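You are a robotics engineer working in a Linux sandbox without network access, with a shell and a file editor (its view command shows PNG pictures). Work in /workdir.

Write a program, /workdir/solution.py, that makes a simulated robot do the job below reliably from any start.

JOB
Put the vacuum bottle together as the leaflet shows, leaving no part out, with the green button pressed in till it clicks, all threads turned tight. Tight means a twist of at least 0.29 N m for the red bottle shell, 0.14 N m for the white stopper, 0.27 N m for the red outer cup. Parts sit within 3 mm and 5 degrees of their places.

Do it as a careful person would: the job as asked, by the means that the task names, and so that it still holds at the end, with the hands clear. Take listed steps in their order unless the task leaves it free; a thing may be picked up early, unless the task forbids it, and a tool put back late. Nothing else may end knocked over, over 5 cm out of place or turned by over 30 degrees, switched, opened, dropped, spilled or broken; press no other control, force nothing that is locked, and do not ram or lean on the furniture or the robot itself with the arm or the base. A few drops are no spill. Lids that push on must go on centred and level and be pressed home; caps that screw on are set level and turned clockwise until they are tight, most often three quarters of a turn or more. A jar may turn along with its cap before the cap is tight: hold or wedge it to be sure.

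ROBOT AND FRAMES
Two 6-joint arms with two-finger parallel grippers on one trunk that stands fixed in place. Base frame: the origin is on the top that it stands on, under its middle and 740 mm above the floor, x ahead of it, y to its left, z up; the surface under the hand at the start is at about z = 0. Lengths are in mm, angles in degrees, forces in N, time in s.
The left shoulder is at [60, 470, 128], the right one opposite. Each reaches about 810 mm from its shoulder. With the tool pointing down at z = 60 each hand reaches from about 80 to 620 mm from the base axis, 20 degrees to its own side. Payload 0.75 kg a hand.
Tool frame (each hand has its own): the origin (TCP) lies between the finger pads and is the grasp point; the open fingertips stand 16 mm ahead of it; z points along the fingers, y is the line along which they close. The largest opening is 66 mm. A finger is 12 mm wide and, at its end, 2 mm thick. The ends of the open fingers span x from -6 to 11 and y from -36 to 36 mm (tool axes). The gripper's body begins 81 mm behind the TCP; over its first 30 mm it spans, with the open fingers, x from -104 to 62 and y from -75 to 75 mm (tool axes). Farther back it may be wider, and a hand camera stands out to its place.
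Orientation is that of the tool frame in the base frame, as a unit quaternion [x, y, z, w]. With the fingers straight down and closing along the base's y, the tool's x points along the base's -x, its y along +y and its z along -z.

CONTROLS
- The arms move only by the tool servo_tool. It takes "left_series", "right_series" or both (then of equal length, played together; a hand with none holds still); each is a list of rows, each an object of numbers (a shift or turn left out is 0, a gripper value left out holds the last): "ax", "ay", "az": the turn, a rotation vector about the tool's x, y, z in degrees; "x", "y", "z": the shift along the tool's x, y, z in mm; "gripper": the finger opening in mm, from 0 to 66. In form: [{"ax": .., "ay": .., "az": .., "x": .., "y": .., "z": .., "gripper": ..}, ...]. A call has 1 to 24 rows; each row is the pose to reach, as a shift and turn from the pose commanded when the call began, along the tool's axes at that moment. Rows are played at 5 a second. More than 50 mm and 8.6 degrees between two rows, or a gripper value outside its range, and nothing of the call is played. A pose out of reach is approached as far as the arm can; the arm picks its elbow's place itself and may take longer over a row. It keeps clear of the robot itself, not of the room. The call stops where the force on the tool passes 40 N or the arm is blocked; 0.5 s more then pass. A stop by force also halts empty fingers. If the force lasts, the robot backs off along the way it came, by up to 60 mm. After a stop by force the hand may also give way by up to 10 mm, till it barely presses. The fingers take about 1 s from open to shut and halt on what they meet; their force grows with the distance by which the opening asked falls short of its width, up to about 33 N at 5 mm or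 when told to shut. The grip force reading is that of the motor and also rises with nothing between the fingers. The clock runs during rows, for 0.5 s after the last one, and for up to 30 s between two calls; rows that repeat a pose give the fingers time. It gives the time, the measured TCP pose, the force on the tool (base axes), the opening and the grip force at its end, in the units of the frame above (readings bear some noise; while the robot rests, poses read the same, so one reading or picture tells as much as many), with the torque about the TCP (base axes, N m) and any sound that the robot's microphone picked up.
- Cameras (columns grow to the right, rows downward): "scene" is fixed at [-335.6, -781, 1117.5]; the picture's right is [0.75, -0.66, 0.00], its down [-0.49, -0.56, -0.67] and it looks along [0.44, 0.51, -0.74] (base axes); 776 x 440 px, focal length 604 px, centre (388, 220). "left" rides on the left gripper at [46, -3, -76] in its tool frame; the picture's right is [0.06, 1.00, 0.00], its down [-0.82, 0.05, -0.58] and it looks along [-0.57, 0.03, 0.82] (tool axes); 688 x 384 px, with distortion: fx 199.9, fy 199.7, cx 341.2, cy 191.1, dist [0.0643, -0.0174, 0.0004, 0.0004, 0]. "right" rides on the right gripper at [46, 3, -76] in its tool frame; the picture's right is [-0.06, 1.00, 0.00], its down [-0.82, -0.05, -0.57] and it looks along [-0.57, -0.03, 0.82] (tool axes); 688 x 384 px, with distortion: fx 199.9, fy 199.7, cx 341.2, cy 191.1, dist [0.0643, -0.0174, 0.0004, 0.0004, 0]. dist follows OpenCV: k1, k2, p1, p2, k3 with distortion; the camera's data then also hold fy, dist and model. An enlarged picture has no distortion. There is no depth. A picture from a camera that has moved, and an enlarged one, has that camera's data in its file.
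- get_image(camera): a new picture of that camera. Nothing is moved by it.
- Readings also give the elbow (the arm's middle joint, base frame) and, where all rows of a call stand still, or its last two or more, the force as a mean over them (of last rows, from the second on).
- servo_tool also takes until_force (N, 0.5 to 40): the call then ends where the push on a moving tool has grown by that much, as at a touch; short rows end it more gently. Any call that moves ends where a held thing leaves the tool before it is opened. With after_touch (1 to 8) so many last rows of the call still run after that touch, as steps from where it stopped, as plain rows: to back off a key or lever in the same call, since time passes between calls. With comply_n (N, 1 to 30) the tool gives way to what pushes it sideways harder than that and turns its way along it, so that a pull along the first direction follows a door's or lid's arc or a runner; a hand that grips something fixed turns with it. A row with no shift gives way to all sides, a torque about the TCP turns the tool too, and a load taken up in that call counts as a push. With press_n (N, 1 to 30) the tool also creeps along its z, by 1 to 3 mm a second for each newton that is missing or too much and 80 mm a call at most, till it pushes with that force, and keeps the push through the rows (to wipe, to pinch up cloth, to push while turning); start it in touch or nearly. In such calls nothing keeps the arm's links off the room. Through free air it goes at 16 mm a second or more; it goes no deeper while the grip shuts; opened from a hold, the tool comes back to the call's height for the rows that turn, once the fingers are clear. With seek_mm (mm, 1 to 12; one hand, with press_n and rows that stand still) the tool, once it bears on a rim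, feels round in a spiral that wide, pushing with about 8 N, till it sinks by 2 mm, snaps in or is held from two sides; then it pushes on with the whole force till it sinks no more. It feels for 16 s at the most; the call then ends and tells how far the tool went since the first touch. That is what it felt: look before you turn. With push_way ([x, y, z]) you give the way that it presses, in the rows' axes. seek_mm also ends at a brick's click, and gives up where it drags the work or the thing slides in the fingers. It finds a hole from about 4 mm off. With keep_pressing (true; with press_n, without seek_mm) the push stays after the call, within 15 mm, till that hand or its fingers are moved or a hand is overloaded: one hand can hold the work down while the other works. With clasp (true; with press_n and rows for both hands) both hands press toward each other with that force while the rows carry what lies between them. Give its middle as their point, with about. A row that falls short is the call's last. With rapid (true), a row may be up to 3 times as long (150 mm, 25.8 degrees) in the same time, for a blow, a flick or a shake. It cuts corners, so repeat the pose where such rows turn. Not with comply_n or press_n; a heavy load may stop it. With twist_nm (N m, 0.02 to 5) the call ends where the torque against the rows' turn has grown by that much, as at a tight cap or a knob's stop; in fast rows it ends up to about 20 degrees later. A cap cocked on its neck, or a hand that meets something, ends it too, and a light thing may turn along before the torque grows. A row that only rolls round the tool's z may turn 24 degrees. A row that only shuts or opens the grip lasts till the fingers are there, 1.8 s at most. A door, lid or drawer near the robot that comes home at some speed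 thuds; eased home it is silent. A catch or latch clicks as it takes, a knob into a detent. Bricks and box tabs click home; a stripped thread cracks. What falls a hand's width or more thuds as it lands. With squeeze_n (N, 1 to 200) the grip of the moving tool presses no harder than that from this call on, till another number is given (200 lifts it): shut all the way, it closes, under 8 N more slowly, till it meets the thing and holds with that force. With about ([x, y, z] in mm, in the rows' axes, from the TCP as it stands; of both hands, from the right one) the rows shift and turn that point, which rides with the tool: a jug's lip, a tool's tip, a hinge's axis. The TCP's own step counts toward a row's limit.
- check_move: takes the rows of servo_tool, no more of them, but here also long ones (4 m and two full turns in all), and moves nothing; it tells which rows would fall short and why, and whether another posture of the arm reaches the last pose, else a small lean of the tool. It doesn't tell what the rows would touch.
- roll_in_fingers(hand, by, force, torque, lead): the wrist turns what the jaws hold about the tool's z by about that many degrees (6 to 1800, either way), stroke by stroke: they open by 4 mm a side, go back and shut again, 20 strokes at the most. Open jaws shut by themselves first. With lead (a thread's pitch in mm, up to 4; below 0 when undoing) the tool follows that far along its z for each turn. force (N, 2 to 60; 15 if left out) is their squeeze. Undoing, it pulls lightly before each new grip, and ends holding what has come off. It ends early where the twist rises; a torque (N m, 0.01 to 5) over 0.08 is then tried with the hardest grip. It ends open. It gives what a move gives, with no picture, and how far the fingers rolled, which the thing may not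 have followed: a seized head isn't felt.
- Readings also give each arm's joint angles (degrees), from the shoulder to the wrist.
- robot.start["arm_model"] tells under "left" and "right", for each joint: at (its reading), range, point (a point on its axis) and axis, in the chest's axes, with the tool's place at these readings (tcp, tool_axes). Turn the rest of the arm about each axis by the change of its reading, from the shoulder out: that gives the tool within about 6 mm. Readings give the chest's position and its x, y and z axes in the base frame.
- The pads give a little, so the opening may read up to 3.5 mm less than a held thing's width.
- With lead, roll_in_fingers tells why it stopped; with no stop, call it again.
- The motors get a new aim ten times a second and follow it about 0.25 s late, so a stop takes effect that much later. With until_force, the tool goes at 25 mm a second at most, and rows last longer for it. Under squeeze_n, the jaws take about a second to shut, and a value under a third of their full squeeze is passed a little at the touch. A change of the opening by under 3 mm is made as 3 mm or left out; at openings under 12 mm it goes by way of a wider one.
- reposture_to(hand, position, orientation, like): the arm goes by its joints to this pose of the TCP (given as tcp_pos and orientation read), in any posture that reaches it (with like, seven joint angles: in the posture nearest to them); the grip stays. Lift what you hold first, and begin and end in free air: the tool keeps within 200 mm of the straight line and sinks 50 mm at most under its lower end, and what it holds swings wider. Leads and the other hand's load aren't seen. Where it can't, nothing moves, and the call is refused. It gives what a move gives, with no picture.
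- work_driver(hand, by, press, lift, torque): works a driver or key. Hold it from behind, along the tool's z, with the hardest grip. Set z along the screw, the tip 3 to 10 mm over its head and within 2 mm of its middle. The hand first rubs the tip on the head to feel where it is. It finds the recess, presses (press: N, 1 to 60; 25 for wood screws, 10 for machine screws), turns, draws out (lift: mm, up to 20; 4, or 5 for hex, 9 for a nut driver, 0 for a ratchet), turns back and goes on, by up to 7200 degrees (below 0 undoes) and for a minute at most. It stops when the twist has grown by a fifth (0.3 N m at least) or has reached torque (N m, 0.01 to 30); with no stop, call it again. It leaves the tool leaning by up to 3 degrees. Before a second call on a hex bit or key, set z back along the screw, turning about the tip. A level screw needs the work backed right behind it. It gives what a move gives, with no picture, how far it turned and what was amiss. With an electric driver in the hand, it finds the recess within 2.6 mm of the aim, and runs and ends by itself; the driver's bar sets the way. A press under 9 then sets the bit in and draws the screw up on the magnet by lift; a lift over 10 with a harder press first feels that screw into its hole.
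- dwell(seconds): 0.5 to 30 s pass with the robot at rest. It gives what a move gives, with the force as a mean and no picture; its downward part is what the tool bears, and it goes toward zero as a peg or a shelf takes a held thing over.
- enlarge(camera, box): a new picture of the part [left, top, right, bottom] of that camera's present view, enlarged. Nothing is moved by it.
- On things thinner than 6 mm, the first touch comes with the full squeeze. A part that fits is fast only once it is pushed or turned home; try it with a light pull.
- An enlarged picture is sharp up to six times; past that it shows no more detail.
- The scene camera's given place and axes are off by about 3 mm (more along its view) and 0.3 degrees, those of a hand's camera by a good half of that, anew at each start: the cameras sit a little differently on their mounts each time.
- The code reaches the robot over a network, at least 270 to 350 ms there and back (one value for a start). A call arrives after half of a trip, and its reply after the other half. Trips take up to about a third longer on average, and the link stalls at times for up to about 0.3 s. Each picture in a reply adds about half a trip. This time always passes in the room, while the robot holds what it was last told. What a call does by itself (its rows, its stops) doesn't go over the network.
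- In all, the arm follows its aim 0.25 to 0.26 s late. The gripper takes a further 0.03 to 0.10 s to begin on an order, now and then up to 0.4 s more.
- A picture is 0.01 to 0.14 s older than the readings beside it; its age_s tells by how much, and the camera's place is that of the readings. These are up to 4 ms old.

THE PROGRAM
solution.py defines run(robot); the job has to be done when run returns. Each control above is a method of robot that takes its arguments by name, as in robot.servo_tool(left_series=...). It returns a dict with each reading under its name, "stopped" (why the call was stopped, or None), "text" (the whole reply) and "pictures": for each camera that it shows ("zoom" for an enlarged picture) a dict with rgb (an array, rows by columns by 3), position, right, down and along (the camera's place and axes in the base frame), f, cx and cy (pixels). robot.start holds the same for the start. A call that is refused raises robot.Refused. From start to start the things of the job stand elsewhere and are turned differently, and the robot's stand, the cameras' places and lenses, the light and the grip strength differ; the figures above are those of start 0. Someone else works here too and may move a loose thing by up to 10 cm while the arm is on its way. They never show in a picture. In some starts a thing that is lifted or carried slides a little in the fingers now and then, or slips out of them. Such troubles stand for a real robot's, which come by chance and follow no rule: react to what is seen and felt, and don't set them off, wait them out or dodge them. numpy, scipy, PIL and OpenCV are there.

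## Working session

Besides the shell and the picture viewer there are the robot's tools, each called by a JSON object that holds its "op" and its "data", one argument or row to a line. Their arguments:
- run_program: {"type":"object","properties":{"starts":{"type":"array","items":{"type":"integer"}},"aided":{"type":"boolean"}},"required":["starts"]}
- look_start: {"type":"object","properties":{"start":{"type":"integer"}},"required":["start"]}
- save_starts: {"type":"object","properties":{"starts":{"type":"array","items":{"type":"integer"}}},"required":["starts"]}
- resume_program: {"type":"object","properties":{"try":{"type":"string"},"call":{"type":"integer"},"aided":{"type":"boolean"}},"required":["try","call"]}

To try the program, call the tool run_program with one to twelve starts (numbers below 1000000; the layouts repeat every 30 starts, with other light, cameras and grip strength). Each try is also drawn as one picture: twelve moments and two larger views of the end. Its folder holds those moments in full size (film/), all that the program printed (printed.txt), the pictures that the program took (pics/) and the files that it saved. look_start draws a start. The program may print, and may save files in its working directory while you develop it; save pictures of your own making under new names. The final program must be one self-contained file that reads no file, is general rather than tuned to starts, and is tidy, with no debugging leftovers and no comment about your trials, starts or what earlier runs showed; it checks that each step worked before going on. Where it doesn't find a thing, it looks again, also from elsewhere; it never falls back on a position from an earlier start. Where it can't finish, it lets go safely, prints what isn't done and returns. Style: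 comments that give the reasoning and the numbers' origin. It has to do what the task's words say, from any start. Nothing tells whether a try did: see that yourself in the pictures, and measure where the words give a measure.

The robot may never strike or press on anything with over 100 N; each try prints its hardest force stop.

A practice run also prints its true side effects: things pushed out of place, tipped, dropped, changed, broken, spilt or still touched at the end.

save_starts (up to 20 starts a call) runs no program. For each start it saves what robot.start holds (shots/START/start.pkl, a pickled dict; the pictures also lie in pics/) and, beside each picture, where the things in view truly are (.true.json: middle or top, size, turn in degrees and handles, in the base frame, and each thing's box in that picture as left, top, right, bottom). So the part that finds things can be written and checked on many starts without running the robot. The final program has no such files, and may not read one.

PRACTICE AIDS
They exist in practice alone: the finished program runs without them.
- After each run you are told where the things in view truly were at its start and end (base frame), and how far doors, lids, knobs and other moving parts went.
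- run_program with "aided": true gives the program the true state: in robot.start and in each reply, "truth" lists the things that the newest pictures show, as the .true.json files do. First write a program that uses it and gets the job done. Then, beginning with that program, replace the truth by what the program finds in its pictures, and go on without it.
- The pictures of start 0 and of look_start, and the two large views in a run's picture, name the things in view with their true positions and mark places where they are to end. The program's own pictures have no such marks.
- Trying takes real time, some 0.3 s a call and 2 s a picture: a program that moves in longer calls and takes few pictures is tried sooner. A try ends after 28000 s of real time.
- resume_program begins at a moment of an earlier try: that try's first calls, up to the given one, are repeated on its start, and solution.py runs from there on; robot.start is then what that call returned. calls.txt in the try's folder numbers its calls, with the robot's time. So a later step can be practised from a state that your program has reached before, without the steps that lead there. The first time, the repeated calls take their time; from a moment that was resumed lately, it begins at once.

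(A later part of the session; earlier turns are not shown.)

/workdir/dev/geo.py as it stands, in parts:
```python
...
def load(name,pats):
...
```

```bash
cd /workdir && cat src/50_belief.py src/60_motion.py
```

```text
# ---------------------------------------------------------------------------------------------
# What is believed about the room: one Kalman filter over the joints' errors and the bodies' poses.

def camera_pose(picture):
    u, _, v = np.linalg.svd(np.array([picture['right'], picture['down'], picture['along']]).T)
    pose = shift(picture['position'])
    pose[:3, :3] = u @ v
    return pose


class Body:
    def __init__(self, shape, pivot, index):
        self.shape, self.pivot = shape, pivot
        self.cells = slice(index, index + 6)  # its twist about the pivot, in the parent's axes
        self.parent = None  # a side for that hand, another body, or None for the room
        self.pose = None  # in the parent's frame; None while it is lost


class Belief:
    # A joint's true angle is its reading plus a lasting error of some degrees, plus a passing one
    # that changes with posture and load.
    LASTING = np.array([1.0, 1.8, 2.2, 2.5, 2.5, 2.5]) * DEG
    PASSING = np.array([0.2, 0.3, 0.3, 0.35, 0.35, 0.35]) * DEG
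    POSTURE_CHANGE = 40 * DEG  # over this much joint travel the passing error is a new one

    def __init__(self, start):
        self.errors = {side: slice(12 * i, 12 * i + 12) for i, side in enumerate(SIDES)}
        self.offsets = np.zeros(24)
        shapes = {'scene camera': None, 'left camera': None, 'right camera': None, 'board': BOARD, **PARTS}
        self.bodies = {name: Body(shape, getattr(shape, 'centre', np.zeros(3)), 24 + 6 * i)
                       for i, (name, shape) in enumerate(shapes.items())}
        self.covariance = np.zeros((24 + 6 * len(shapes),) * 2)
        self.covariance[:24, :24] = np.diag(np.tile(np.r_[self.LASTING, self.PASSING], 2) ** 2)
        self.joints, self.opening = {}, {}
        self.read(start)
        # The tolerances of the cameras' mounts are those that the robot's data give.
        self.put('scene camera', camera_pose(start['pictures']['scene']), spread(4, 0.35))
        self.mounts = {side: [] for side in SIDES}
        for side in SIDES:
            self.read_camera(side, start['pictures'][side])
            self.put(side + ' camera', self.mounts[side][0], spread(2, 0.2), side)

    def read(self, reply):
        for side in SIDES:
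            joints = np.delete(reply[side + '_joint angles'], 2) * READING_SIGN[side] * DEG
            # The angles come in tenths of a degree; the finer reading of the TCP sharpens them.
            tcp = np.array(reply[side + '_tcp_pos'])
            rows = joint_twists(side, joints, tcp)[:3]
            miss = tcp - tool_pose(side, joints)[:3, 3]
            self.note_joints(side, joints + rows.T @ np.linalg.solve(rows @ rows.T + 1e4 * np.eye(3), miss))
            self.opening[side] = reply[side + '_width']

    def read_camera(self, side, picture):
        """A hand's picture tells the arm's readings at its moment, given the mean mount so far."""
        mounts = self.mounts[side]
        mounts.append(inverse(tool_pose(side, self.joints[side])) @ camera_pose(picture))
        mount = twisted(mounts[0], np.median([twist_between(mounts[0], m) for m in mounts], 0), np.zeros(3))
        tool = camera_pose(picture) @ inverse(mount)
        miss = twist_between(tool_pose(side, self.joints[side]), tool)
        rows = joint_twists(side, self.joints[side], tool[:3, 3]) * np.repeat([1, 200], 3)[:, None]
        change = np.linalg.solve(rows.T @ rows + 400 * np.eye(6), rows.T @ (miss * np.repeat([1, 200], 3)))
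        self.note_joints(side, self.joints[side] + change)

    def note_joints(self, side, joints):
        travel = length(joints - self.joints.get(side, joints))
        if travel > 0.3 * DEG:
            self.unsettle(side, np.exp(-(travel + 1.5 * DEG) / self.POSTURE_CHANGE))
        self.joints[side] = joints

    def unsettle(self, side, kept):
        """Lets the passing error of an arm fade to the share kept, and a new one take its place."""
        cells = np.arange(6) + self.errors[side].start + 6
        self.offsets[cells] *= kept
        self.covariance[cells] *= kept
        self.covariance[:, cells] *= kept
        self.covariance[cells, cells] += (1 - kept ** 2) * self.PASSING ** 2

    def joint_error(self, side):
        return self.offsets[self.errors[side]].reshape(2, 6).sum(0)

    def true_joints(self, side):
        return self.joints[side] + self.joint_error(side)

    def knows(self, name):
        return self.bodies[name].pose is not None

    def locate(self, name):
        if name is None:
            return np.eye(4)
        if name in SIDES:
            return tool_pose(name, self.true_joints(name))
        return self.locate(self.bodies[name].parent) @ self.bodies[name].pose

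    def relative(self, name, frame):
        return inverse(self.locate(frame)) @ self.locate(name)

    def centre(self, name):
        return carry(self.locate(name), self.bodies[name].pivot)

    def sensitivity(self, name):
        """The twist of a frame about the room's origin for each entry of the state."""
        rows = np.zeros((6, len(self.covariance)))
        if name in SIDES:
            rows[:, self.errors[name]] = np.tile(joint_twists(name, self.true_joints(name)), 2)
        elif name is not None:
            body = self.bodies[name]
            rows = self.sensitivity(body.parent)
            rows[:, body.cells] = np.linalg.inv(transfer(self.locate(body.parent)[:3, :3], self.centre(name)))
        return rows

    def pivot(self, name):
        return FINGERTIP if name in SIDES else self.bodies[name].pivot

    def relative_sensitivity(self, name, frame):
        """The same for a body's twist about its pivot, against another frame and in that one's axes."""
        to_frame = transfer(self.locate(frame)[:3, :3], carry(self.locate(name), self.pivot(name)))
        return to_frame @ (self.sensitivity(name) - self.sensitivity(frame))

    def doubt(self, name, frame):
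        rows = self.relative_sensitivity(name, frame)
        return rows @ self.covariance @ rows.T

    def put(self, name, pose, doubt, parent=None):
        """Sets a body's pose in its parent's frame, regardless of what was believed before."""
        body = self.bodies[name]
        body.pose, body.parent = pose, parent
        self.covariance[body.cells] = self.covariance[:, body.cells] = 0
        self.loosen(name, doubt)

    def loosen(self, name, doubt):
        cells = self.bodies[name].cells
        self.covariance[cells, cells] += doubt

    def attach(self, name, parent):
        """From now on the body moves with another parent."""
        body = self.bodies[name]
        change = np.eye(len(self.covariance))
        change[body.cells] = self.relative_sensitivity(name, parent)
        self.covariance = change @ self.covariance @ change.T
        body.pose, body.parent = self.relative(name, parent), parent

    def fuse(self, name, frame, pose, information, gradient=np.zeros(6)):
        """Takes in a measured pose of a body in a frame; a few rounds deal with large turns."""
        total = np.zeros(len(self.covariance))
        for _ in range(3):
            rows = self.relative_sensitivity(name, frame)
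            miss = twist_between(self.relative(name, frame), pose, self.pivot(name))
            gain = self.covariance @ rows.T @ np.linalg.inv(np.eye(6) + information @ rows @ self.covariance @ rows.T)
            step = gain @ (gradient + information @ (miss + rows @ total)) - total
            total += step
            self.offsets += step[:24]
            for body in self.bodies.values():
                if body.pose is not None:
                    body.pose = twisted(body.pose, step[body.cells], body.pivot)
        self.covariance -= gain @ information @ rows @ self.covariance
        self.covariance = (self.covariance + self.covariance.T) / 2

    def assume(self, name, frame, pose, doubt):
        """Takes in what contact tells about a body's pose in a frame."""
        self.fuse(name, frame, pose, np.linalg.inv(doubt))

    def robot_pieces(self, side):
        return ([(PEDESTAL, shift(SHOULDER[side]))]
                + arm_pieces(side, self.true_joints(side), self.opening[side]))

    def body_pieces(self, without=()):
        return [(body.shape, self.locate(name)) for name, body in self.bodies.items()
                if body.shape and body.pose is not None and name not in without]

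    def screens(self, camera, without=()):
        """All that may hide something from a camera, in its frame."""
        pieces = self.body_pieces(without) + [(MAST, np.eye(4))]
        for side in SIDES:
            arm = self.robot_pieces(side)
            if camera == side + ' camera':  # its own housing is behind it
                arm = arm[:-3] if side in without else arm[:-3] + arm[-2:]
            pieces += arm
        into = inverse(self.locate(camera))
        return [(shape, into @ pose) for shape, pose in pieces]

    def match(self, view, name, extra=0):
        """Fits a body, or the fingers of the camera's own hand, to a view."""
        if name in SIDES:
            def pieces(pose):
                return hand_pieces(pose, self.opening[name])[1:]
        else:
            def pieces(pose):
                return [(self.bodies[name].shape, pose)]
        guess, doubt = self.relative(name, view.camera), self.doubt(name, view.camera) + extra
        match = Match(view, pieces, self.pivot(name), guess, doubt, self.screens(view.camera, [name]))
        match.surprise = 0
        if match.quality:  # by how many standard deviations the fit differs from the belief
            pull = match.gradient + match.information @ twist_between(guess, match.pose, self.pivot(name))
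            step = np.linalg.solve(np.eye(6) + doubt @ match.information, doubt @ pull)
            match.surprise = np.sqrt(abs(step @ np.linalg.solve(doubt + 1e-12 * np.eye(6), step)))
        return match

    def accept(self, view, name, match):
        self.fuse(name, view.camera, match.pose, match.information, match.gradient)
# ---------------------------------------------------------------------------------------------
# Moving the arms. Goals are true poses; the believed joint errors and the friction are made up for.

class Arms:
    # A joint only starts to move once its command leads it by this much (friction over stiffness).
    PLAY = np.array([0.30, 0.60, 0.50, 0.15, 0.16, 0.32]) * DEG
    STIFFNESS = np.array([60, 200, 170, 15, 30, 9]) * 1e3  # N mm per radian
    ROW_SHIFT, ROW_TURN, ROWS = 36, 7 * DEG, 24  # within what servo_tool allows

    def __init__(self, robot, belief):
        self.robot, self.belief = robot, belief
        self.reply = robot.start
        self.aim = dict(belief.joints)  # the last command
        self.bias = {side: np.zeros(6) for side in SIDES}  # the middle of the play

    def call(self, control, **arguments):
        reply = getattr(self.robot, control)(**arguments)
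        if control != 'enlarge':
            self.reply = reply
            self.belief.read(reply)
        return reply

    def anchor(self, side):
        """Rows count from the last command, which is unknown at first: this gives an absolute one."""
        pose = tool_pose(side, self.belief.joints[side])
        vector = cv2.Rodrigues(pose[:3, :3])[0].ravel()
        quaternion = np.r_[unit(vector) * np.sin(length(vector) / 2), np.cos(length(vector) / 2)]
        self.aim[side] = self.belief.joints[side]
        try:
            self.call('reposture_to', hand=side, position=pose[:3, 3].tolist(), orientation=quaternion.tolist(),
                      like=self.reply[side + '_joint angles'])
        except self.robot.Refused:
            pass  # the reading is within the play of the command, and the bias takes that up

    def between(self, side, start, end, pace=1.0):
        """Evenly spaced joint angles after start and up to end, close enough to be rows."""
        for count in itertools.count(1):
            steps = np.linspace(start, end, count + 1)
            poses = [tool_pose(side, joints) for joints in steps]
            twists = np.array([twist_between(a, b) for a, b in zip(poses, poses[1:])])
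            if (length(twists[:, :3]).max() <= pace * self.ROW_SHIFT and abs(end - start).max() <= count * 10 * DEG
                    and length(twists[:, 3:]).max() <= pace * self.ROW_TURN):
                return list(steps[1:])

    def send(self, side, aims, opening=None, **options):
        """Commands joint angles, one row each. Returns why the robot stopped short, or None."""
        aims = [step for a, b in zip([self.aim[side]] + aims, aims) for step in self.between(side, a, b, 1.15)]
        size = -(-len(aims) // -(-len(aims) // (self.ROWS - 3)))
        for first in range(0, len(aims), size):
            back = inverse(tool_pose(side, self.aim[side]))
            rows = []
            for self.aim[side] in aims[first:first + size]:
                twist = twist_between(np.eye(4), back @ tool_pose(side, self.aim[side])) / np.repeat([1, DEG], 3)
                rows.append(dict(zip(('x', 'y', 'z', 'ax', 'ay', 'az'), twist.tolist())))
                if opening is not None:
                    rows[-1]['gripper'] = float(opening)
            stopped = self.call('servo_tool', **{side + '_series': rows}, **options)['stopped']
            if stopped:
                self.aim[side] = self.belief.joints[side]  # as the robot does after a stop
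                return stopped
        return None

    def follow(self, side, path, force=0, free=True, **options):
        """Takes an arm through true joint angles; a downward force builds up on the way."""
        error, last = self.belief.joint_error(side), self.belief.joints[side]
        start, lead, aims = last, np.zeros(6), []
        for joints, push in zip(path, np.broadcast_to(force, len(path))):
            goal = joints - error
            moving = abs(goal - last) > 0.1 * DEG
            lead, last = np.where(moving, np.sign(goal - last), lead), np.where(moving, goal, last)
            give = -push * joint_twists(side, joints, carry(tool_pose(side, joints), FINGERTIP))[2] / self.STIFFNESS
            lead = np.where(abs(give) > 0.2 * DEG, np.where(moving, lead, np.sign(give)), lead)
            aims.append(goal + self.bias[side] + lead * self.PLAY + give)
        stopped = self.send(side, aims + aims[-1:], **options)
        if free and not stopped:  # joints that were sliding show where the middle of their play lies
            now = self.belief.joints[side]
            sliding = abs(now - start) > 0.3 * DEG
            self.bias[side] += np.clip(0.6 * (goal - now) * sliding, -0.4 * DEG, 0.4 * DEG)
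        return stopped

    def travel(self, side, stations, pace=1.0, **options):
        stations = [self.belief.true_joints(side)] + list(stations)
        path = [step for a, b in zip(stations, stations[1:]) for step in self.between(side, a, b, pace)]
        if self.follow(side, path, **options):
            raise Setback('the arm was stopped on its way')

    def straight(self, side, goal, step=12, start=None):
        """The joint angles along a straight line of the fingertips."""
        start = self.belief.locate(side) if start is None else start
        twist = twist_between(start, goal, FINGERTIP)
        count = int(max(length(twist[:3]) / step, length(twist[3:]) / (4 * DEG))) + 1
        path = [joints_for(side, twisted(start, twist * (i + 1) / count, FINGERTIP)) for i in range(count)]
        if min(map(leeway, path)) < -5 * DEG:
            raise Setback('the hand cannot reach that far')
        return path

    def line(self, side, goal, step=12, **options):
        if self.follow(side, self.straight(side, goal, step), **options):
            raise Setback('the hand was stopped')

    def settle(self, side, goal, point=FINGERTIP, tolerance=0.5):
        """Brings a point of the hand to its goal in free air. The big joints stick and slip by a
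        millimetre's worth, so the last bit is left to the wrist."""
        for _ in range(5):
            joints, pose = self.belief.true_joints(side), self.belief.locate(side)
            miss = twist_between(pose, goal, point)
            if length(miss[:2]) < tolerance and abs(miss[2]) < 2 and length(miss[3:]) < 0.9 * DEG:
                break
            change = joints_for(side, goal) - joints
            if abs(change).max() > 2 * DEG:
                self.line(side, goal)
                continue
            change[:3] *= abs(change[:3]) > 0.25 * DEG
            rows = joint_twists(side, joints, carry(pose, point))
            scale = np.array([0.3, 0.3, 2, 0.6 * DEG, 0.6 * DEG, 1 * DEG])
            change[3:] = np.linalg.lstsq(rows[:, 3:] / scale[:, None], (miss - rows[:, :3] @ change[:3]) / scale)[0]
            self.follow(side, [joints + change])

    def grip(self, side, opening, **options):
        """Moves the fingers alone; they take a second for their whole way."""
        self.send(side, [self.aim[side]] * 6, opening, **options)
```

```bash
cd /workdir && cat src/65_plan.py src/70_eyes.py src/80_job.py
```

```text
# ---------------------------------------------------------------------------------------------
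# Choosing grasps and ways.

class Grip:
    """Where the fingertips close on a part: a point of the part, and the width there."""

    def __init__(self, point, width, spare, cost=0.0, round_axis=True):
        self.point, self.width, self.cost = np.array(point, float), width, cost
        self.opening = min(FULL_OPENING, width + spare)
        self.round_axis = round_axis  # the grip may be turned about the part's axis


GRIPS = {
    'foot': [Grip((0, 34.7, 15), 9.6, 16)],
    'cushion': [Grip((0, 0, 17), 58, 8), Grip((0, 24.8, 17.5), 8.4, 14, 2)],
    'liner': [Grip((0, 0, 128), 32, 22)],
    'gasket': [Grip((0, 0, 5), 42, 16)],
    'shell': [Grip((0, 0, 145), 50.4, 16)],
    'bumper': [Grip((0, 46, 24), 4, 16)],
    'ring': [Grip((45, 0, 4.5), 32, 12, round_axis=False)],
    'strainer': [Grip((0, 0, 38.5), 32, 16)],
    'stopper': [Grip((0, 0, 14), 40, 16)],
    'button': [Grip((0, 0, 9.5), 18, 14)],
    'inner cup': [Grip((0, 0, 26), 48, 16)],
    'outer cup': [Grip((0, 0, 38), 59, 8)],
}
ALL_ROUND = np.arange(0, 360, 15) * DEG
PAD = np.array([1, 0, 13])  # the point of the tool that goes to a grip's point
BACK_OFF = 45  # the hand waits this far back from a grasp
GROUND = [(Shape(box((-900, 900), (-1200, 1200), (-50, 0)), step=900), np.eye(4))]


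def grasp_pose(grip, tilt, reverse=False):
    """The hand in the part's frame: from above, leaning by tilt about its closing line."""
    return shift(grip.point) @ turn(EY * (np.pi + tilt)) @ turn(EZ * np.pi * reverse) @ shift(-PAD)


def strain(joints):
    """How awkward a posture is: a stretched elbow or wrist makes small moves coarse."""
    if leeway(joints) < 0:
        return np.inf
    return (3 * max(0, 1 - (joints[2] - LOWEST[2]) / (35 * DEG)) ** 2
            + 3 * max(0, 1 - leeway(joints) / (15 * DEG)) ** 2 + 0.2 * joints[3] ** 2 + 0.1 * joints[5] ** 2)


class Planner:
    def __init__(self, belief):
        self.belief = belief
        self.random = np.random.default_rng(0)

    def obstacles(self, side, without=(), with_other_arm=True):
        """All but the table and the board."""
        board = self.belief.locate('board')
        pieces = [(shape, board) for shape in (LEAFLET, CLOTH, WALL)] + [(MAST, np.eye(4))]
        pieces += self.belief.body_pieces(['board', *without])
        pieces += self.belief.robot_pieces(other(side))[:None if with_other_arm else 1]
        return pieces

    def floor(self):
        return GROUND + [(BOARD, self.belief.locate('board'))]

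    def gap(self, side, joints, opening, pieces, load=None):
        """The least distance of an arm, and of the points it carries, from the pieces and its own pedestal."""
        arm = arm_pieces(side, joints, opening)
        points = skin_of(arm[1:])
        if load is not None:
            points = np.r_[points, carry(arm[2][1], load)]
        return min(clearance(np.r_[skin_of(arm[:1]), points], pieces),
                   clearance(points, [(PEDESTAL, shift(SHOULDER[side]))]))

    def station_cost(self, side, poses, opening, name, part_pose):
        """The cost of a hand's standing at a part (the first pose) and coming by the other poses."""
        postures = [joints_for(side, pose) for pose in poses]
        hand = hand_pieces(poses[0], opening)
        if (clearance(skin_of(hand[1:]), self.floor()) < 0.3 or clearance(skin_of(hand[:1]), self.floor()) < 8
                or clearance(skin_of(hand[:1]), [(PARTS[name], part_pose)]) < 5):
            return np.inf
        on_stack = [n for n in PARTS if n == 'foot' or self.belief.bodies[n].parent == 'foot']
        placing = length(part_pose[:2, 3] - self.belief.locate('foot')[:2, 3]) < 5
        pieces = self.obstacles(side, [name] + (on_stack if placing else []), False)
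        gap = min(self.gap(side, joints, opening, pieces) for joints in postures)
        if placing:
            stack = [(PARTS[n], self.belief.locate(n)) for n in on_stack if n != name]
            if clearance(skin_of(hand[1:]), stack) < 0.3:
                return np.inf
            gap = min(gap, clearance(skin_of(hand[:1]), stack))
        return np.inf if gap < 2 else 30 / gap - 0.4

    def best_station(self, side, name, base, opening, part_pose, rise, azimuths):
        """The cheapest way to turn a grasp about the axis of a part that is at part_pose and is
        lifted or lowered by rise: (cost, hand in the part's frame)."""
        options = []
        for azimuth in azimuths:
            grasp = turn(EZ * azimuth) @ base
            pose = part_pose @ grasp
            poses = [pose, pose @ shift(-EZ * BACK_OFF), shift(EZ * rise) @ pose]
            postures = np.array([joints_for(side, p) for p in poses])
            if np.ptp(postures, axis=0).max() < 70 * DEG:
                # A closing line that is not level would put one finger under the part.
                options.append((max(map(strain, postures)) + 20 * pose[2, 1] ** 2, grasp, poses))
        best = (np.inf, None)
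        for cost, grasp, poses in sorted(options, key=lambda option: option[0]):
            if cost >= best[0]:
                break
            cost += self.station_cost(side, poses, opening, name, part_pose)
            if cost < best[0]:
                best = (cost, grasp)
        return best

    def route(self, side, goal, opening, held=None):
        """Stations in joint space that lead to the goal with room to spare."""
        start = self.belief.true_joints(side)
        pieces = self.obstacles(side, [held]) + self.floor()
        load = carry(self.belief.relative(held, side), PARTS[held].skin[::3]) if held else None
        ends = [(carry(tool_pose(side, joints), FINGERTIP), self.gap(side, joints, opening, pieces, load))
                for joints in (start, goal)]
        known = {}

        def free(a, b):
            key = (a.tobytes(), b.tobytes())
            if key not in known:
                count = int(abs(b - a) @ [550, 550, 450, 250, 300, 110] / 35) + 2
                known[key] = all(roomy(joints) for joints in self.random.permutation(np.linspace(a, b, count + 1)[1:]))
            return known[key]

        def roomy(joints):  # 25 mm, but near the ends no more than they have
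            tip = carry(tool_pose(side, joints), FINGERTIP)
            needed = min([25] + [gap - 1.5 + 0.1 * length(tip - end) for end, gap in ends])
            return self.gap(side, joints, opening, pieces, load) > needed

        def drawn_in(joints, angle):
            return np.clip(joints + angle * DEG * np.array([0, -1, 0.3, 0, 0.7, 0]), LOWEST, HIGHEST)

        lifts = sorted(itertools.product((0, 12, 25, 45), repeat=2), key=sum)
        tries = [[drawn_in(start, a), drawn_in(goal, b)] for a, b in lifts]
        for _ in range(60):
            a, b = lifts[self.random.integers(len(lifts))]
            middle = drawn_in((start + goal) / 2 + self.random.normal(size=6) * 25 * DEG, 35)
            tries.append([drawn_in(start, a), middle, drawn_in(goal, b)])
        for stations in tries:
            stations = [start] + stations + [goal]
            legs = [(a, b) for a, b in zip(stations, stations[1:]) if length(a - b) > 1e-6]
            if all(free(a, b) for a, b in legs):
                return [b for _, b in legs] or [goal]
        return None
# ---------------------------------------------------------------------------------------------
# Looking.

class Eyes:
    def __init__(self, arms, belief):
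        self.arms, self.belief = arms, belief
        self.lenses = {camera: View(camera + ' camera', picture)
                       for camera, picture in arms.robot.start['pictures'].items()}

    def picture(self, camera, points=None, magnify=6):
        """A picture without distortion that frames some points of the room, or the whole view."""
        lens = self.lenses[camera]
        middle, half = lens.size / 2, lens.size / 2
        if points is not None:
            pixels = np.clip(lens.project(carry(inverse(self.belief.locate(lens.camera)), points)), 0, lens.size)
            half = half * np.clip(((np.ptp(pixels, axis=0) * 1.1 + 14) / lens.size).max(), 1 / magnify, 1)
            middle = np.clip((pixels.min(0) + pixels.max(0)) / 2, half, lens.size - half)
        frame = np.round(np.r_[middle - half, middle + half]).astype(int).tolist()
        picture = self.arms.call('enlarge', camera=camera, box=frame)['pictures']['zoom']
        if camera in SIDES:
            self.belief.read_camera(camera, picture)
        return View(lens.camera, picture)

    def skin(self, *names):
        return skin_of([(PARTS[name], self.belief.locate(name)) for name in names])

    def trusted(self, view, name, match):
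        return match.quality > 0.5 and match.surprise < 6

    def update(self, view, first=()):
        """Fits all that should show in a view, the large things first. Returns the fits that were taken in."""
        belief = self.belief
        into = inverse(belief.locate(view.camera))
        sizes = {}
        for name in PARTS:
            if belief.knows(name):
                centre = carry(into, belief.centre(name))
                if view.contains(view.project(centre), -view.focal * PARTS[name].reach / length(centre)):
                    sizes[name] = PARTS[name].reach / length(centre) + 10 * (name in first)
        names = [side for side in SIDES if view.camera == side + ' camera'] + ['board']
        taken = {}
        for name in names + sorted(sizes, key=sizes.get, reverse=True):
            match = belief.match(view, name)
            if self.trusted(view, name, match):
                belief.accept(view, name, match)
                taken[name] = match
        return taken

    def look(self, camera, points=None, magnify=6):
        return self.update(self.picture(camera, points, magnify))
# ---------------------------------------------------------------------------------------------
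# The job.

PARKED = {'left': np.array([-5, -35, 120, 0, 85, 0]) * DEG, 'right': np.array([-40, -35, 120, 0, 85, 0]) * DEG}
TIGHT = {'shell': 0.29, 'stopper': 0.14, 'outer cup': 0.27}


class Job:
    def __init__(self, robot):
        self.belief = Belief(robot.start)
        self.arms = Arms(robot, self.belief)
        self.eyes = Eyes(self.arms, self.belief)
        self.planner = Planner(self.belief)
        self.stack = ['foot']

    def go(self, side, joints, opening=None, held=None):
        stations = self.planner.route(side, joints, opening or self.belief.opening[side], held)
        if stations is None:
            raise Setback('no free way')
        self.arms.travel(side, stations, 0.8 if held else 1, opening=opening)

    def park(self, side):
        if abs(self.belief.true_joints(side) - PARKED[side]).max() > 8 * DEG:
            self.go(side, PARKED[side])

    def seat(self, name):
        """Where a part belongs; the ring's eye points to the right, as in the leaflet's top view."""
        return shift(self.belief.locate('foot')[:3, 3] + EZ * PARTS[name].seat) @ turn(-EZ * np.pi / 2)

    def entry(self, name):
        """How far above its seat a part meets the top of the stack."""
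        return max(PARTS[n].seat + PARTS[n].height for n in self.stack) - PARTS[name].seat

    def release_height(self, name):
        return 108 if name == 'bumper' else 0

    def plan(self, name):
        best = (np.inf,)
        source = self.belief.locate(name)
        target = shift(EZ * self.release_height(name)) @ self.seat(name)
        rise = self.entry(name) - self.release_height(name) + 20
        for side, grip, tilt in itertools.product(SIDES, GRIPS[name], (0, 15, -15, 30, -30, 45, -45, 60, -60, 75, -75, 90, -90)):
            for reverse in (False,) if grip.round_axis and not grip.point[1] else (False, True):
                cost = grip.cost + (tilt / 30) ** 2 + 2 * (name in TIGHT and tilt != 0)
                base = grasp_pose(grip, tilt * DEG, reverse)
                azimuths = ALL_ROUND if grip.round_axis else [0]
                if cost < best[0]:
                    more, grasp = self.planner.best_station(side, name, base, grip.opening, source, 40, azimuths)
                    cost += more
                if cost < best[0]:
                    cost += self.planner.best_station(side, name, base, grip.width + 6, target, rise, azimuths)[0]
                if cost < best[0]:
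                    best = (cost, side, grip, grasp, tilt)
        log('PLAN', name, best[0], best[1:2], best[4:])
        return best

    def pick(self, name, side, grip, grasp, squeeze=20):
        belief, arms = self.belief, self.arms
        self.park(other(side))
        self.go(side, joints_for(side, belief.locate(name) @ grasp @ shift(-EZ * BACK_OFF)), grip.opening)
        self.eyes.look(side)
        depth = max(0, 16 - carry(inverse(grasp), PARTS[name].skin)[:, 2].min())
        near = shift(-EZ * min(BACK_OFF, depth + 6))
        arms.line(side, belief.locate(name) @ grasp @ near)
        if name not in self.eyes.look(side, np.r_[self.eyes.skin(name), carry(belief.locate(side), FINGERTIP[None])], 2):
            raise Setback('not seen')
        arms.settle(side, belief.locate(name) @ grasp @ near, tolerance=0.7)
        arms.line(side, belief.locate(name) @ grasp, 8)
        arms.settle(side, belief.locate(name) @ grasp, tolerance=1)
        arms.grip(side, 0, squeeze_n=squeeze)
        belief.attach(name, side)
        belief.loosen(name, spread(1.5, 2))
        arms.line(side, shift(EZ * 40) @ belief.locate(side))
        self.eyes.look(side, self.eyes.skin(name), 2)

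    def aligned(self, side, name, target, hand=None):
        """The hand's pose, near its present one, that puts the held part on the target's axis."""
        hand = self.belief.locate(side) if hand is None else hand
        part = hand @ self.belief.relative(name, side)
        if name == 'ring':
            return target @ inverse(part) @ hand
        return shift(target[:3, 3] - part[:3, 3]) @ swing(part[:3, 2], target[:3, 2], part[:3, 3]) @ hand

    def hover(self, name, side, grip):
        belief, arms = self.belief, self.arms
        base = inverse(belief.relative(name, side))
        target = shift(EZ * self.release_height(name)) @ self.seat(name)
        rise = self.entry(name) - self.release_height(name) + 20
        cost, grasp = self.planner.best_station(side, name, base, grip.width + 6, target, rise, ALL_ROUND if grip.round_axis else [0])
        log('HOVER', name, cost)
        self.go(side, joints_for(side, shift(EZ * rise) @ target @ grasp), held=name)
        belief.loosen(name, spread(1, 1.5))
        self.eyes.look(side)
        self.eyes.look('scene', self.eyes.skin(name, *self.stack))
        for _ in range(3):
            goal = self.aligned(side, name, shift(EZ * (self.entry(name) + 5)) @ self.seat(name))
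            point = belief.relative(name, side)[:3, 3]
            miss = twist_between(belief.locate(side), goal, point)
            log('MISS', miss[:3], miss[3:] / DEG, 'sd', np.sqrt(np.diag(belief.doubt(name, 'foot')))[:3])
            arms.settle(side, goal, point)
            if length(miss[:2]) < 0.8 and abs(miss[2]) < 3:
                break
            self.eyes.look(side, self.eyes.skin(name, *self.stack), 2)

    def height(self, name):
        return self.belief.locate(name)[2, 3] - self.seat(name)[2, 3]

    def lower(self, name, side, height, force=0):
        goal = self.aligned(side, name, shift(EZ * height) @ self.seat(name))
        path = self.arms.straight(side, goal, 4)
        path += path[-1:] * 2
        self.arms.follow(side, path, np.r_[np.zeros(len(path) - 2), force / 2, force], free=False)
        log('LOWER', name, 'to', float(height), 'F', force, 'got', self.belief.locate(name)[:3, 3] - self.seat(name)[:3, 3])
        return self.height(name)

    def let_go(self, name, side, grip):
        belief = self.belief
        self.arms.follow(side, [belief.true_joints(side)], free=False)
        self.arms.grip(side, min(FULL_OPENING, grip.width + 8))
        belief.attach(name, 'foot')
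        belief.loosen(name, spread(1.5, 2))
        belief.loosen('foot', spread((2, 2, 0), 0))
        self.arms.line(side, belief.locate(side) @ shift(-EZ * BACK_OFF))
        self.stack.append(name)

    def install(self, name):
        _, side, grip, grasp, _ = self.plan(name)
        self.pick(name, side, grip, grasp)
        self.hover(name, side, grip)
        self.lower(name, side, max(0, self.entry(name) - 6))
        self.lower(name, side, self.release_height(name), 5)
        self.let_go(name, side, grip)
        self.eyes.look(side, self.eyes.skin(*self.stack), 2)
        self.eyes.look('scene', self.eyes.skin(*self.stack))


def run(robot):
    job = Job(robot)
    experiment(job)
```

```bash
cd /workdir && cat dev/hooks.py dev/seed.py dev/x1.py dev/lib.py dev/build.py dev/fake.py; ls runs; ls runs/011_start12 | head -30; ls runs/011_start12/pics | head -30
```

```text
# ======================= development hooks =======================
import pickle, time, json, base64, zlib
np.set_printoptions(precision=2, suppress=True, linewidth=220)
TRUE_NAMES = dict(zip(PARTS, ['bottle foot','orange cushion','bottle liner','white gasket','red bottle shell','grey bumper ring','yellow carrying ring','tea strainer','white stopper','green pouring button','cream inner cup','red outer cup']))
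class Dev:
    f = None; calls = 0; data = []; truth = {}; fresh = {}; t = 0; marks = []; snap = True
def log(*a):
    if Dev.f is None: Dev.f = open('log.txt', 'w', buffering=1)
    print(f'[{Dev.calls} {Dev.t:.0f}s]', *[f'{x:.2f}' if isinstance(x, float) else x for x in a], file=Dev.f)
def _wrap(cls, name):
    def deco(fn):
        old = getattr(cls, name)
        setattr(cls, name, lambda self, *a, **k: fn(old, self, *a, **k))
    return deco
@_wrap(Arms, 'call')
def _(old, self, control, **k):
    try: r = old(self, control, **k)
    except Exception as e:
        Dev.calls += 1; log('REFUSED', control, e); raise
    Dev.calls += 1; Dev.t = r.get('time', Dev.t)
    if 'truth' in r and r.get('pictures'):
        Dev.fresh = {t['name']: t for t in r['truth']}; Dev.truth.update(Dev.fresh)
    Dev.data.append(dict(n=Dev.calls, control=control, args=k, aim=dict(self.aim), q=dict(self.belief.joints), err=self.belief.offsets.copy(),
                         r={a: b for a, b in r.items() if a != 'pictures'}))
    extra = [l for l in r['text'].split('\n') if not l.startswith(('left', 'right', 'chest', 'time')) and l.strip()]
    if control != 'enlarge':
        side = k.get('hand') or ('left' if 'left_series' in k else 'right')
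        log('  .', control[:5], side[0], len(k.get(side + '_series', [])), 'tcp', self.belief.locate(side)[:3, 3].round(1), 'lag', (self.aim[side] - self.belief.joints[side]) / DEG,
            'F', r[side + '_force'], 'M', r[side + '_wrist_torque'], 'w', r[side + '_width'], r[side + '_finger_force'], r['stopped'] or '', ' | '.join(extra)[:400])
    return r
def true_error(belief, name):
    t = Dev.fresh.get(TRUE_NAMES.get(name))
    if not t or not belief.knows(name): return ''
    T = belief.locate(name); c = carry(T, PARTS[name].middle if name == 'ring' else PARTS[name].centre)
    return f"err{(c - t['centre']).round(1)} tilt {angle_between(T[:3, 2], EZ) / DEG:.1f}/{t['tilt']}"
@_wrap(Belief, 'match')
def _(old, self, view, name, *a, **k):
    m = old(self, view, name, *a, **k); m.name = name; m.taken = False
    if m.quality:
        m.jump = twist_between(self.relative(name, view.camera), m.pose, self.pivot(name)); Dev.marks.append(m)
    return m
@_wrap(Belief, 'accept')
def _(old, self, view, name, m):
    m.taken = True; old(self, view, name, m)
def draw(view, marks, path):
    im = np.ascontiguousarray(cv2.resize((255 * (view.rgb / 255.) ** .75).astype(np.uint8), None, fx=1.25, fy=1.25, interpolation=cv2.INTER_CUBIC)[..., ::-1])
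    for m in marks:
        for u, s in zip(view.project(m.edges.points), m.support):
            cv2.circle(im, tuple((((u + .5) * 1.25 - .5) * 16).astype(int)), 13, ((255, 255, 0) if s > .4 else (255, 90, 0)) if m.taken else (255, 0, 255), -1, cv2.LINE_AA, 4)
    cv2.putText(im, path.split('.')[0], (4, 16), 0, .55, (0, 255, 255), 1, cv2.LINE_AA)
    cv2.imwrite(path, im, [cv2.IMWRITE_JPEG_QUALITY, 88])
def state_of(b):
    return dict(offsets=b.offsets.copy(), covariance=b.covariance.copy(), joints=dict(b.joints), opening=dict(b.opening), bodies={n: (o.parent, o.pose) for n, o in b.bodies.items()})
def restore(b, s):
    b.offsets, b.covariance, b.joints, b.opening = s['offsets'].copy(), s['covariance'].copy(), dict(s['joints']), dict(s['opening'])
    for n, (p, T) in s['bodies'].items(): b.bodies[n].parent, b.bodies[n].pose = p, T
@_wrap(Eyes, 'update')
def _(old, self, view, *a, **k):
    Dev.marks = []
    if Dev.snap: pickle.dump(dict(state=state_of(self.belief), camera=view.camera, truth=Dev.fresh), open(f's{Dev.calls:03d}.pkl', 'wb'))
    out = old(self, view, *a, **k)
    log('LOOK', view.camera, f'f{view.focal:.0f}')
    for m in Dev.marks:
        log('     ', '+' if m.taken else '-', f'{m.name:10s} q{m.quality:.2f} vis{m.share:.2f} n{len(m.edges)} sur{m.surprise:.1f} jump', m.jump[:3].round(1), (m.jump[3:] / DEG).round(1), true_error(self.belief, m.name))
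    for side in SIDES:
        if view.camera.startswith(side): log('      joints', self.belief.offsets[self.belief.errors[side]] / DEG)
    draw(view, Dev.marks, f'v{Dev.calls:03d}.jpg')
    return out
def true_pose(name):
    t = Dev.truth[TRUE_NAMES[name]]; P = PARTS[name]
    T = turn(EZ * t['yaw'] * DEG) @ turn(EY * (t['tilt'] * DEG if t['tilt'] in (90, 180) else 0))
    return shift(np.array(t['centre'])) @ T @ shift(-(P.middle if name == 'ring' else P.centre))
_run = run
def run(robot):
    if 'truth' in robot.start: Dev.truth = {t['name']: t for t in robot.start['truth']}
    t0 = time.process_time()
    try: _run(robot)
    except Exception:
        import traceback; log(traceback.format_exc()); print(traceback.format_exc()[-200:])
    finally:
        log('END cpu', time.process_time() - t0); pickle.dump(Dev.data, open('data.pkl', 'wb'))
def seed(job):
    b = job.belief
    for side in SIDES: job.arms.anchor(side)
    c = Dev.truth['bottle work board']['centre']
    b.put('board', shift([c[0], c[1], 0]), spread((1, 1, .2), (.02, .02, .1)))
    for side in SIDES: job.arms.travel(side, [PARKED[side]])
    job.eyes.look('scene')
    for name in PARTS:
        t = Dev.truth.get(TRUE_NAMES[name])
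        if t: b.put(name, true_pose(name), spread((2, 2, .6), (.3, .3, 2) if t['tilt'] in (0, 90, 180) else 12))
    b.put('foot', true_pose('foot'), spread((2, 2, .2), .05))
    for dy in (-290, 0, 290):
        job.eyes.look('scene', np.array([[x, c[1] + dy + y, 30] for x in (200, 540) for y in (-150, 150)]))
def experiment(job):
    seed(job)
    for name in ('cushion', 'liner', 'gasket'): job.install(name)
import sys,glob,pickle,json,os
os.environ['OPENBLAS_NUM_THREADS']='1'
from PIL import Image
src='\n\n'.join(open(f).read() for f in sorted(glob.glob('/workdir/src/*.py')))+'\n'+open('/workdir/dev/hooks.py').read()
open('/tmp/libsrc.py','w').write(src);exec(compile(src,'/tmp/libsrc.py','exec'))
Dev.f=sys.stdout;Dev.snap=False
def rundir(k):
    k=str(k);n,_,s=k.partition('_');return sorted(glob.glob(f'/workdir/runs/{int(n):03d}_start{s or "*"}'))[0]
def load_pic(d,n,kind='zoom'):
    j=json.load(open(f'{d}/pics/{n:03d}_{kind}.json'));j['rgb']=np.array(Image.open(f'{d}/pics/{n:03d}_{kind}.png').convert('RGB'));return j
_B=None
def snapshot(k,n):
    global _B
    d=rundir(k);s=pickle.load(open(f'{d}/s{n:03d}.pkl','rb'))
    b=Belief(pickle.load(open('/workdir/shots/0/start.pkl','rb')) if _B is None else _B)
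    if _B is None: _B=pickle.load(open('/workdir/shots/0/start.pkl','rb'))
    restore(b,s['state']);Dev.fresh=s['truth'];Dev.truth.update(s['truth'])
    return b,View(s['camera'],load_pic(d,n))
def crop(view,pieces,size=760,dots=True,gamma=.7):
    e=Edges(view,pieces,[]);lo,hi=e.pixels.min(0)-12,e.pixels.max(0)+12;c=(lo+hi)/2;s=size/(hi-lo).max();W=int(min(size,(hi-lo)[0]*s+20))
    M=np.array([[s,0,W/2-s*c[0]],[0,s,size/2-s*c[1]]])
    im=cv2.warpAffine((255*(view.rgb/255.)**gamma).astype(np.uint8),M,(W,size),flags=cv2.INTER_CUBIC)
    if dots:
        for u in (e.pixels-c)*s+[W/2,size/2]: cv2.circle(im,tuple((u*16).astype(int)),14,(0,255,255),-1,cv2.LINE_AA,4)
    return im
def row(ims,out='/tmp/a.png'): cv2.imwrite(out,np.hstack(ims)[...,::-1])
"""build.py [final | extra files...]: joins src/*.py (and the dev hooks) into solution.py"""
import sys, glob
parts = [open(f).read().strip('\n') for f in sorted(glob.glob('/workdir/src/*.py'))]
if sys.argv[1:] != ['final']:
    parts += [open(f).read() for f in sys.argv[1:] if 'late' not in f] + [open('/workdir/dev/hooks.py').read()] + [open(f).read() for f in sys.argv[1:] if 'late' in f]
text = '\n\n\n'.join(parts) + '\n'
compile(text, 'solution.py', 'exec')
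open('/workdir/solution.py', 'w').write(text)
print(text.count('\n'), 'lines')
"""A crude offline stand-in for the robot, only to shake out exceptions before a real try."""
import pickle,sys,json,os,numpy as np
sys.path.insert(0,'/workdir'); import solution as S
class Fake:
    Refused=KeyError
    def __init__(s,n):
        s.start=pickle.load(open(f'/workdir/shots/{n}/start.pkl','rb'));T={}
        for c in('scene','left','right'):
            j=json.load(open(f'/workdir/shots/{n}/pics/000_{c}.true.json'))
            for t in (j if isinstance(j,list) else j.get('things',j)): T[t['name']]=t
        s.start['truth']=list(T.values());s.q=dict(S.Belief(s.start).joints);s.w={h:66 for h in S.SIDES}
        s.m={h:S.inverse(S.tool_pose(h,s.q[h]))@S.camera_pose(s.start['pictures'][h]) for h in S.SIDES}
    def reply(s):
        r=dict(s.start,pictures={},stopped=None,text='')
        for h in S.SIDES:
            r[h+'_joint angles']=list(np.insert(s.q[h]/S.DEG*S.READING_SIGN[h],2,0));r[h+'_tcp_pos']=S.tool_pose(h,s.q[h])[:3,3];r[h+'_width']=s.w[h]
        return r
    def reposture_to(s,**k): return s.reply()
    def dwell(s,**k): return s.reply()
    def servo_tool(s,**k):
        for h in S.SIDES:
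            if h+'_series' in k:
                rows=k[h+'_series'];assert len(rows)<=24
                A=np.array([[r.get(x,0) for x in('x','y','z','ax','ay','az')] for r in [{}]+rows])
                r=rows[-1];s.q[h]=S.joints_for(h,S.tool_pose(h,s.q[h])@S.shift(A[-1,:3])@S.turn(A[-1,3:]*S.DEG));s.w[h]=r.get('gripper',s.w[h]) or 30
        return s.reply()
    def enlarge(s,camera,box):
        p=dict(s.start['pictures'][camera])
        if camera!='scene':
            T=S.tool_pose(camera,s.q[camera])@s.m[camera];p.update(position=T[:3,3],right=T[:3,0],down=T[:3,1],along=T[:3,2],rgb=p['rgb']*0)
        return dict(pictures={'zoom':p},text='',truth=s.start['truth'])
os.makedirs('/tmp/fake',exist_ok=True);os.chdir('/tmp/fake')
old=S.Eyes.look
S.Eyes.look=lambda self,*a,**k:{**dict.fromkeys(S.PARTS),**old(self,*a,**k)}
S.run(Fake(int(sys.argv[1])))
003_start0
004_start12
005_start12
006_start10
006_start22
006_start25
007_start13
007_start22
008_start7
009_start13
010_start12
011_start12
calls.txt
data.pkl
film
film.png
log.txt
pics
printed.txt
s006.pkl
s007.pkl
s008.pkl
s009.pkl
s011.pkl
s013.pkl
s022.pkl
s025.pkl
s026.pkl
s032.pkl
s038.pkl
s044.pkl
s045.pkl
s048.pkl
s050.pkl
s057.pkl
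s059.pkl
s060.pkl
s066.pkl
s072.pkl
s078.pkl
s084.pkl
s085.pkl
000_left.json
000_left.png
000_right.json
000_right.png
000_scene.json
000_scene.png
007_zoom.json
007_zoom.png
008_zoom.json
008_zoom.png
009_zoom.json
009_zoom.png
011_zoom.json
011_zoom.png
014_zoom.json
014_zoom.png
016_zoom.json
016_zoom.png
027_zoom.json
027_zoom.png
032_zoom.json
032_zoom.png
033_zoom.json
033_zoom.png
040_zoom.json
040_zoom.png
047_zoom.json
047_zoom.png
055_zoom.json
055_zoom.png
```

View /workdir/runs/011_start12/film.png

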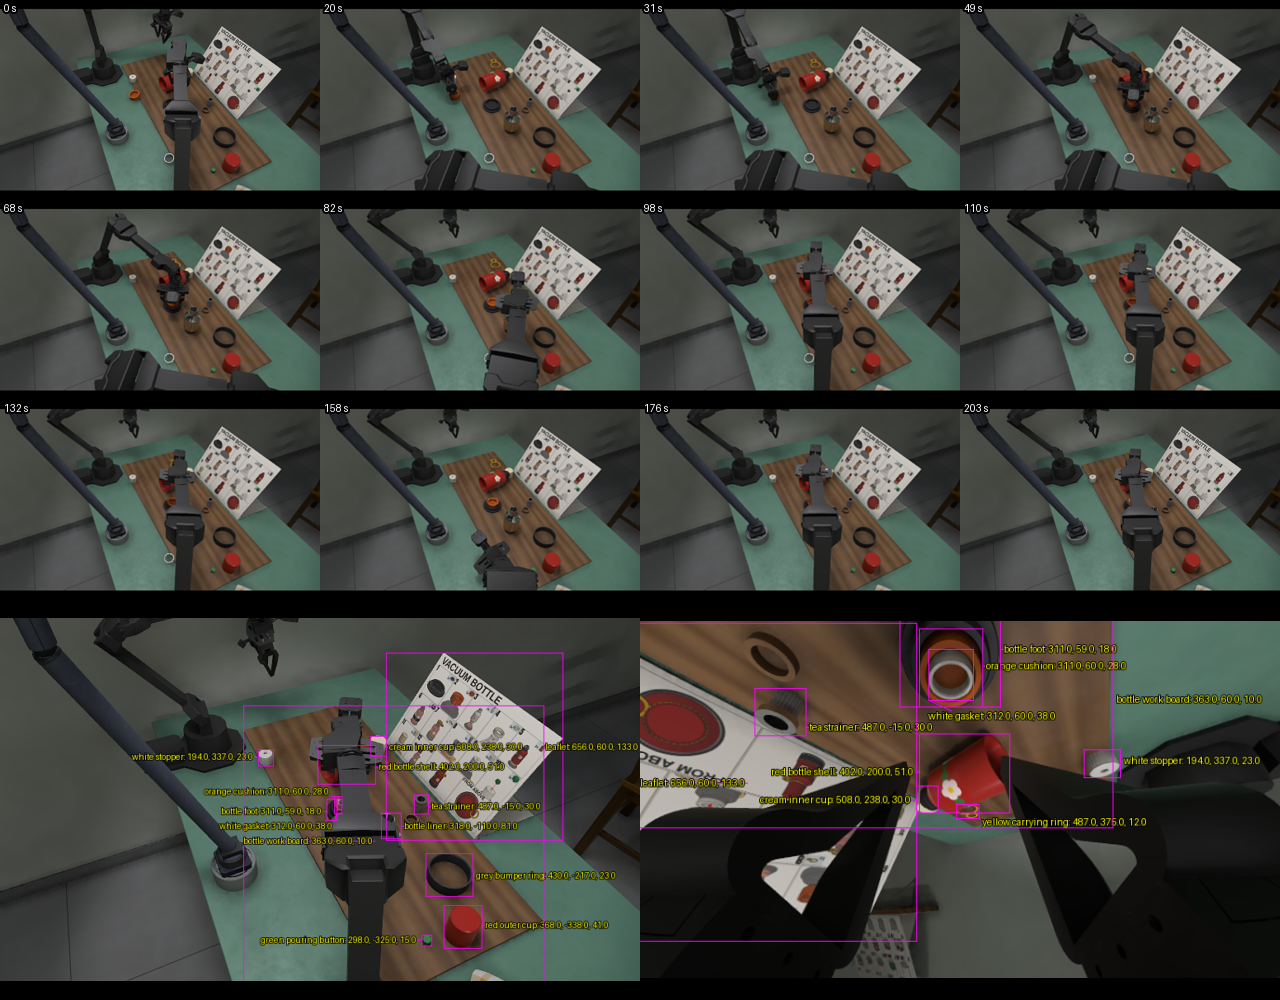

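```bash
cd /workdir && head -12 runs/011_start12/calls.txt; python3 - <<'E'
import pickle,numpy as np
np.set_printoptions(precision=2,suppress=True,linewidth=200)
D=pickle.load(open('runs/011_start12/data.pkl','rb'))
prev=None
for d in D:
    if d['control']=='servo_tool':
        s='left' if 'left_series' in d['args'] else 'right'
        da=(d['aim'][s]-prev['aim'][s])*57.3; dq=(d['q'][s]-prev['q'][s])*57.3; lag=(d['aim'][s]-d['q'][s])*57.3
        if d['n']<50: print(d['n'],s[0],len(d['args'][s+'_series']),'da',da.round(1),'dq',dq.round(1),'lag',lag)
    prev=d
E
```

```text
1 0.9 s reposture_to
2 2.1 s reposture_to
3 4.2 s servo_tool
4 8.1 s servo_tool
5 11.8 s servo_tool
6 12.2 s enlarge
7 12.9 s enlarge
8 13.8 s enlarge
9 14.7 s enlarge
10 19.5 s servo_tool
11 19.9 s enlarge
12 22.1 s servo_tool
3 l 6 da [ 19.6 -33.   31.1   0.   -9.5  24.4] dq [ 19.7 -32.5  30.9  -0.   -9.2  24.4] lag [-0.09 -0.72  0.04  0.01 -0.32  0.02]
4 r 14 da [-54.  -37.   42.4  -0.  -11.4 -33. ] dq [-53.6 -36.   42.3  -0.2 -11.2 -32.6] lag [-0.38 -1.37 -0.    0.14 -0.18 -0.39]
5 r 14 da [-49.8 -34.2  38.8  -0.  -10.4 -30.3] dq [-49.8 -35.   38.9   0.  -10.5 -30.4] lag [-0.43 -0.56 -0.12  0.07 -0.14 -0.32]
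10 l 12 da [-74.9  27.7   9.8  12.2 -27.7 -78.8] dq [-74.1  27.   10.   11.8 -27.9 -77.9] lag [-0.9   0.04 -0.12  0.36 -0.01 -0.92]
12 l 4 da [ 2.5  3.4  2.4 -1.5 -6.2  2.1] dq [ 1.5  3.6  2.3 -1.1 -6.1  1.3] lag [ 0.06 -0.16  0.   -0.02 -0.08 -0.09]
14 l 2 da [-0.4 -1.6 -0.5  0.4  0.4  0.3] dq [ 0.  -0.7  0.   0.4  0.5  0.3] lag [-0.38 -1.06 -0.52 -0.02 -0.14 -0.04]
15 l 2 da [ 0.1  0.5  0.  -0.6 -0.5  0.2] dq [-0.1 -0.1  0.  -0.7 -0.8  0.2] lag [-0.27 -0.39 -0.5   0.14  0.11 -0.08]
16 l 2 da [-0.1  0.7  0.   0.6  0.5 -0.8] dq [ 0.   0.5 -0.   0.5  0.6 -0.3] lag [-0.33 -0.14 -0.49  0.24  0.02 -0.58]
17 l 2 da [ 0.  -0.5 -0.  -0.2 -0.6  0.3] dq [-0.  -0.   0.  -0.  -0.8 -0.1] lag [-0.3  -0.64 -0.5   0.08  0.24 -0.14]
18 l 2 da [-0.  -0.   0.   0.   0.6  0.3] dq [-0.  -0.   0.  -0.   0.4  0.1] lag [-0.3  -0.64 -0.5   0.14  0.41  0.03]
19 l 3 da [ 1.   2.7  1.6  0.8 -3.6 -0.9] dq [ 0.4  2.4  1.   1.  -3.2 -0.9] lag [ 0.23 -0.32  0.1  -0.12 -0.   -0.02]
20 l 6 da [0. 0. 0. 0. 0. 0.] dq [ 0.1  0.1  0.  -0.2  0.1  0. ] lag [ 0.12 -0.42  0.08  0.08 -0.11 -0.02]
21 l 5 da [-0.3 -6.3 -4.5 -2.   9.1  3.1] dq [-0.3 -6.  -3.6 -2.   9.   2.8] lag [ 0.13 -0.74 -0.87  0.08 -0.04  0.24]
23 l 11 da [ 10.1  19.7 -26.6  -6.3   8.4  71.7] dq [ 10.2  19.4 -26.6  -6.4   8.4  72. ] lag [ 0.08 -0.43 -0.87  0.23  0.01 -0.02]
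24 l 11 da [  9.   17.  -24.2  -5.5   7.5  65.2] dq [  8.9  17.1 -24.   -5.3   7.4  64.8] lag [ 0.15 -0.46 -1.01 -0.04  0.14  0.38]
27 l 2 da [ 0.6  1.5  2.  -1.6 -2.   0.9] dq [ 0.4  1.4  0.9 -1.1 -1.8  1. ] lag [ 0.26 -0.42  0.06 -0.48 -0.17  0.27]
28 l 2 da [-0.3 -1.4 -0.5 -0.2  0.1 -0.4] dq [ 0.   0.2 -0.2 -0.4  0.6  0.1] lag [-0.06 -1.95 -0.29 -0.24 -0.63 -0.21]
29 l 2 da [ 0.  -0.  -0.2  0.2 -0.3 -0.3] dq [ 0.  -0.  -0.2  0.  -0.2 -0.4] lag [-0.07 -1.96 -0.27 -0.06 -0.75 -0.13]
30 l 2 da [ 0.  -0.   0.7 -0.  -0.3  0.8] dq [-0.  -0.   0.3 -0.  -0.7  0.3] lag [-0.03 -1.97  0.11 -0.08 -0.31  0.37]
31 l 2 da [-0.  -0.  -0.6  0.1  0.5 -0.7] dq [-0.   0.  -0.   0.2  0.4 -0. ] lag [-0.05 -2.01 -0.43 -0.21 -0.14 -0.35]
33 l 2 da [ 0.  -0.4 -0.1 -0.3  0.1  0.3] dq [ 0.  -0.5 -0.  -0.4 -0.1 -0.2] lag [-0.07 -1.88 -0.54 -0.14  0.07  0.14]
34 l 2 da [ 0.  -0.2  0.1  0.2  0.2  0. ] dq [-0.  -0.4  0.1  0.   0.4  0.2] lag [-0.06 -1.7  -0.59  0.05 -0.14 -0.03]
35 l 2 da [-0.   0.6  0.1  0.2 -0.7 -0.3] dq [-0.  -0.  -0.   0.2 -0.2  0. ] lag [-0.04 -1.08 -0.44  0.02 -0.59 -0.36]
36 l 2 da [-0.  -0.  -0.  -0.1  0.  -0. ] dq [ 0.  0. -0.  0. -0. -0.] lag [-0.06 -1.12 -0.44 -0.08 -0.55 -0.39]
37 l 2 da [ 0.  0. -0. -0.  0.  0.] dq [-0.   0.  -0.  -0.  -0.2 -0.2] lag [-0.05 -1.12 -0.44 -0.09 -0.31 -0.19]
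39 l 6 da [-0.5  1.4  1.3  0.6 -1.6 -0.4] dq [-0.1  0.8  1.   0.2 -1.6 -0.3] lag [-0.41 -0.48 -0.08  0.28 -0.28 -0.29]
40 l 5 da [ 0.3  1.1  0.9 -0.  -0.9 -0.1] dq [-0.2  0.3  0.6  0.4 -1.1 -0.1] lag [ 0.09  0.38  0.23 -0.17 -0.16 -0.26]
41 l 2 da [-0.1 -1.5 -0.7  0.1 -0.   0.3] dq [ 0. -0.  0.  0. -0.  0.] lag [-0.06 -1.09 -0.47 -0.05 -0.18  0.07]
42 l 6 da [0. 0. 0. 0. 0. 0.] dq [-0.3 -0.   0.  -0.  -0.1 -0.1] lag [ 0.23 -1.08 -0.48 -0.01 -0.1   0.17]
43 l 5 da [-0.3 -3.6 -4.6 -0.   7.1 -0.1] dq [ 0.  -2.7 -4.2  0.2  7.1 -0. ] lag [-0.1  -2.02 -0.89 -0.26 -0.06  0.08]
46 l 18 da [ 54.6 -61.9  42.6  -0.2  10.6 -60.4] dq [ 54.7 -63.6  41.9  -0.6  10.8 -59.4] lag [-0.26 -0.39 -0.16  0.12 -0.26 -0.88]
47 r 21 da [ 92.7  29.9 -11.    5.3 -38.6 -10.4] dq [ 92.2  29.7 -10.3   5.2 -38.5 -10.5] lag [ 0.12 -0.42 -0.87  0.23 -0.28 -0.21]
49 r 2 da [-1.2  2.2  1.1  1.6 -1.8 -2.6] dq [-0.6  2.1  0.4  1.4 -2.1 -2.2] lag [-0.48 -0.31 -0.14  0.42 -0.04 -0.61]
```

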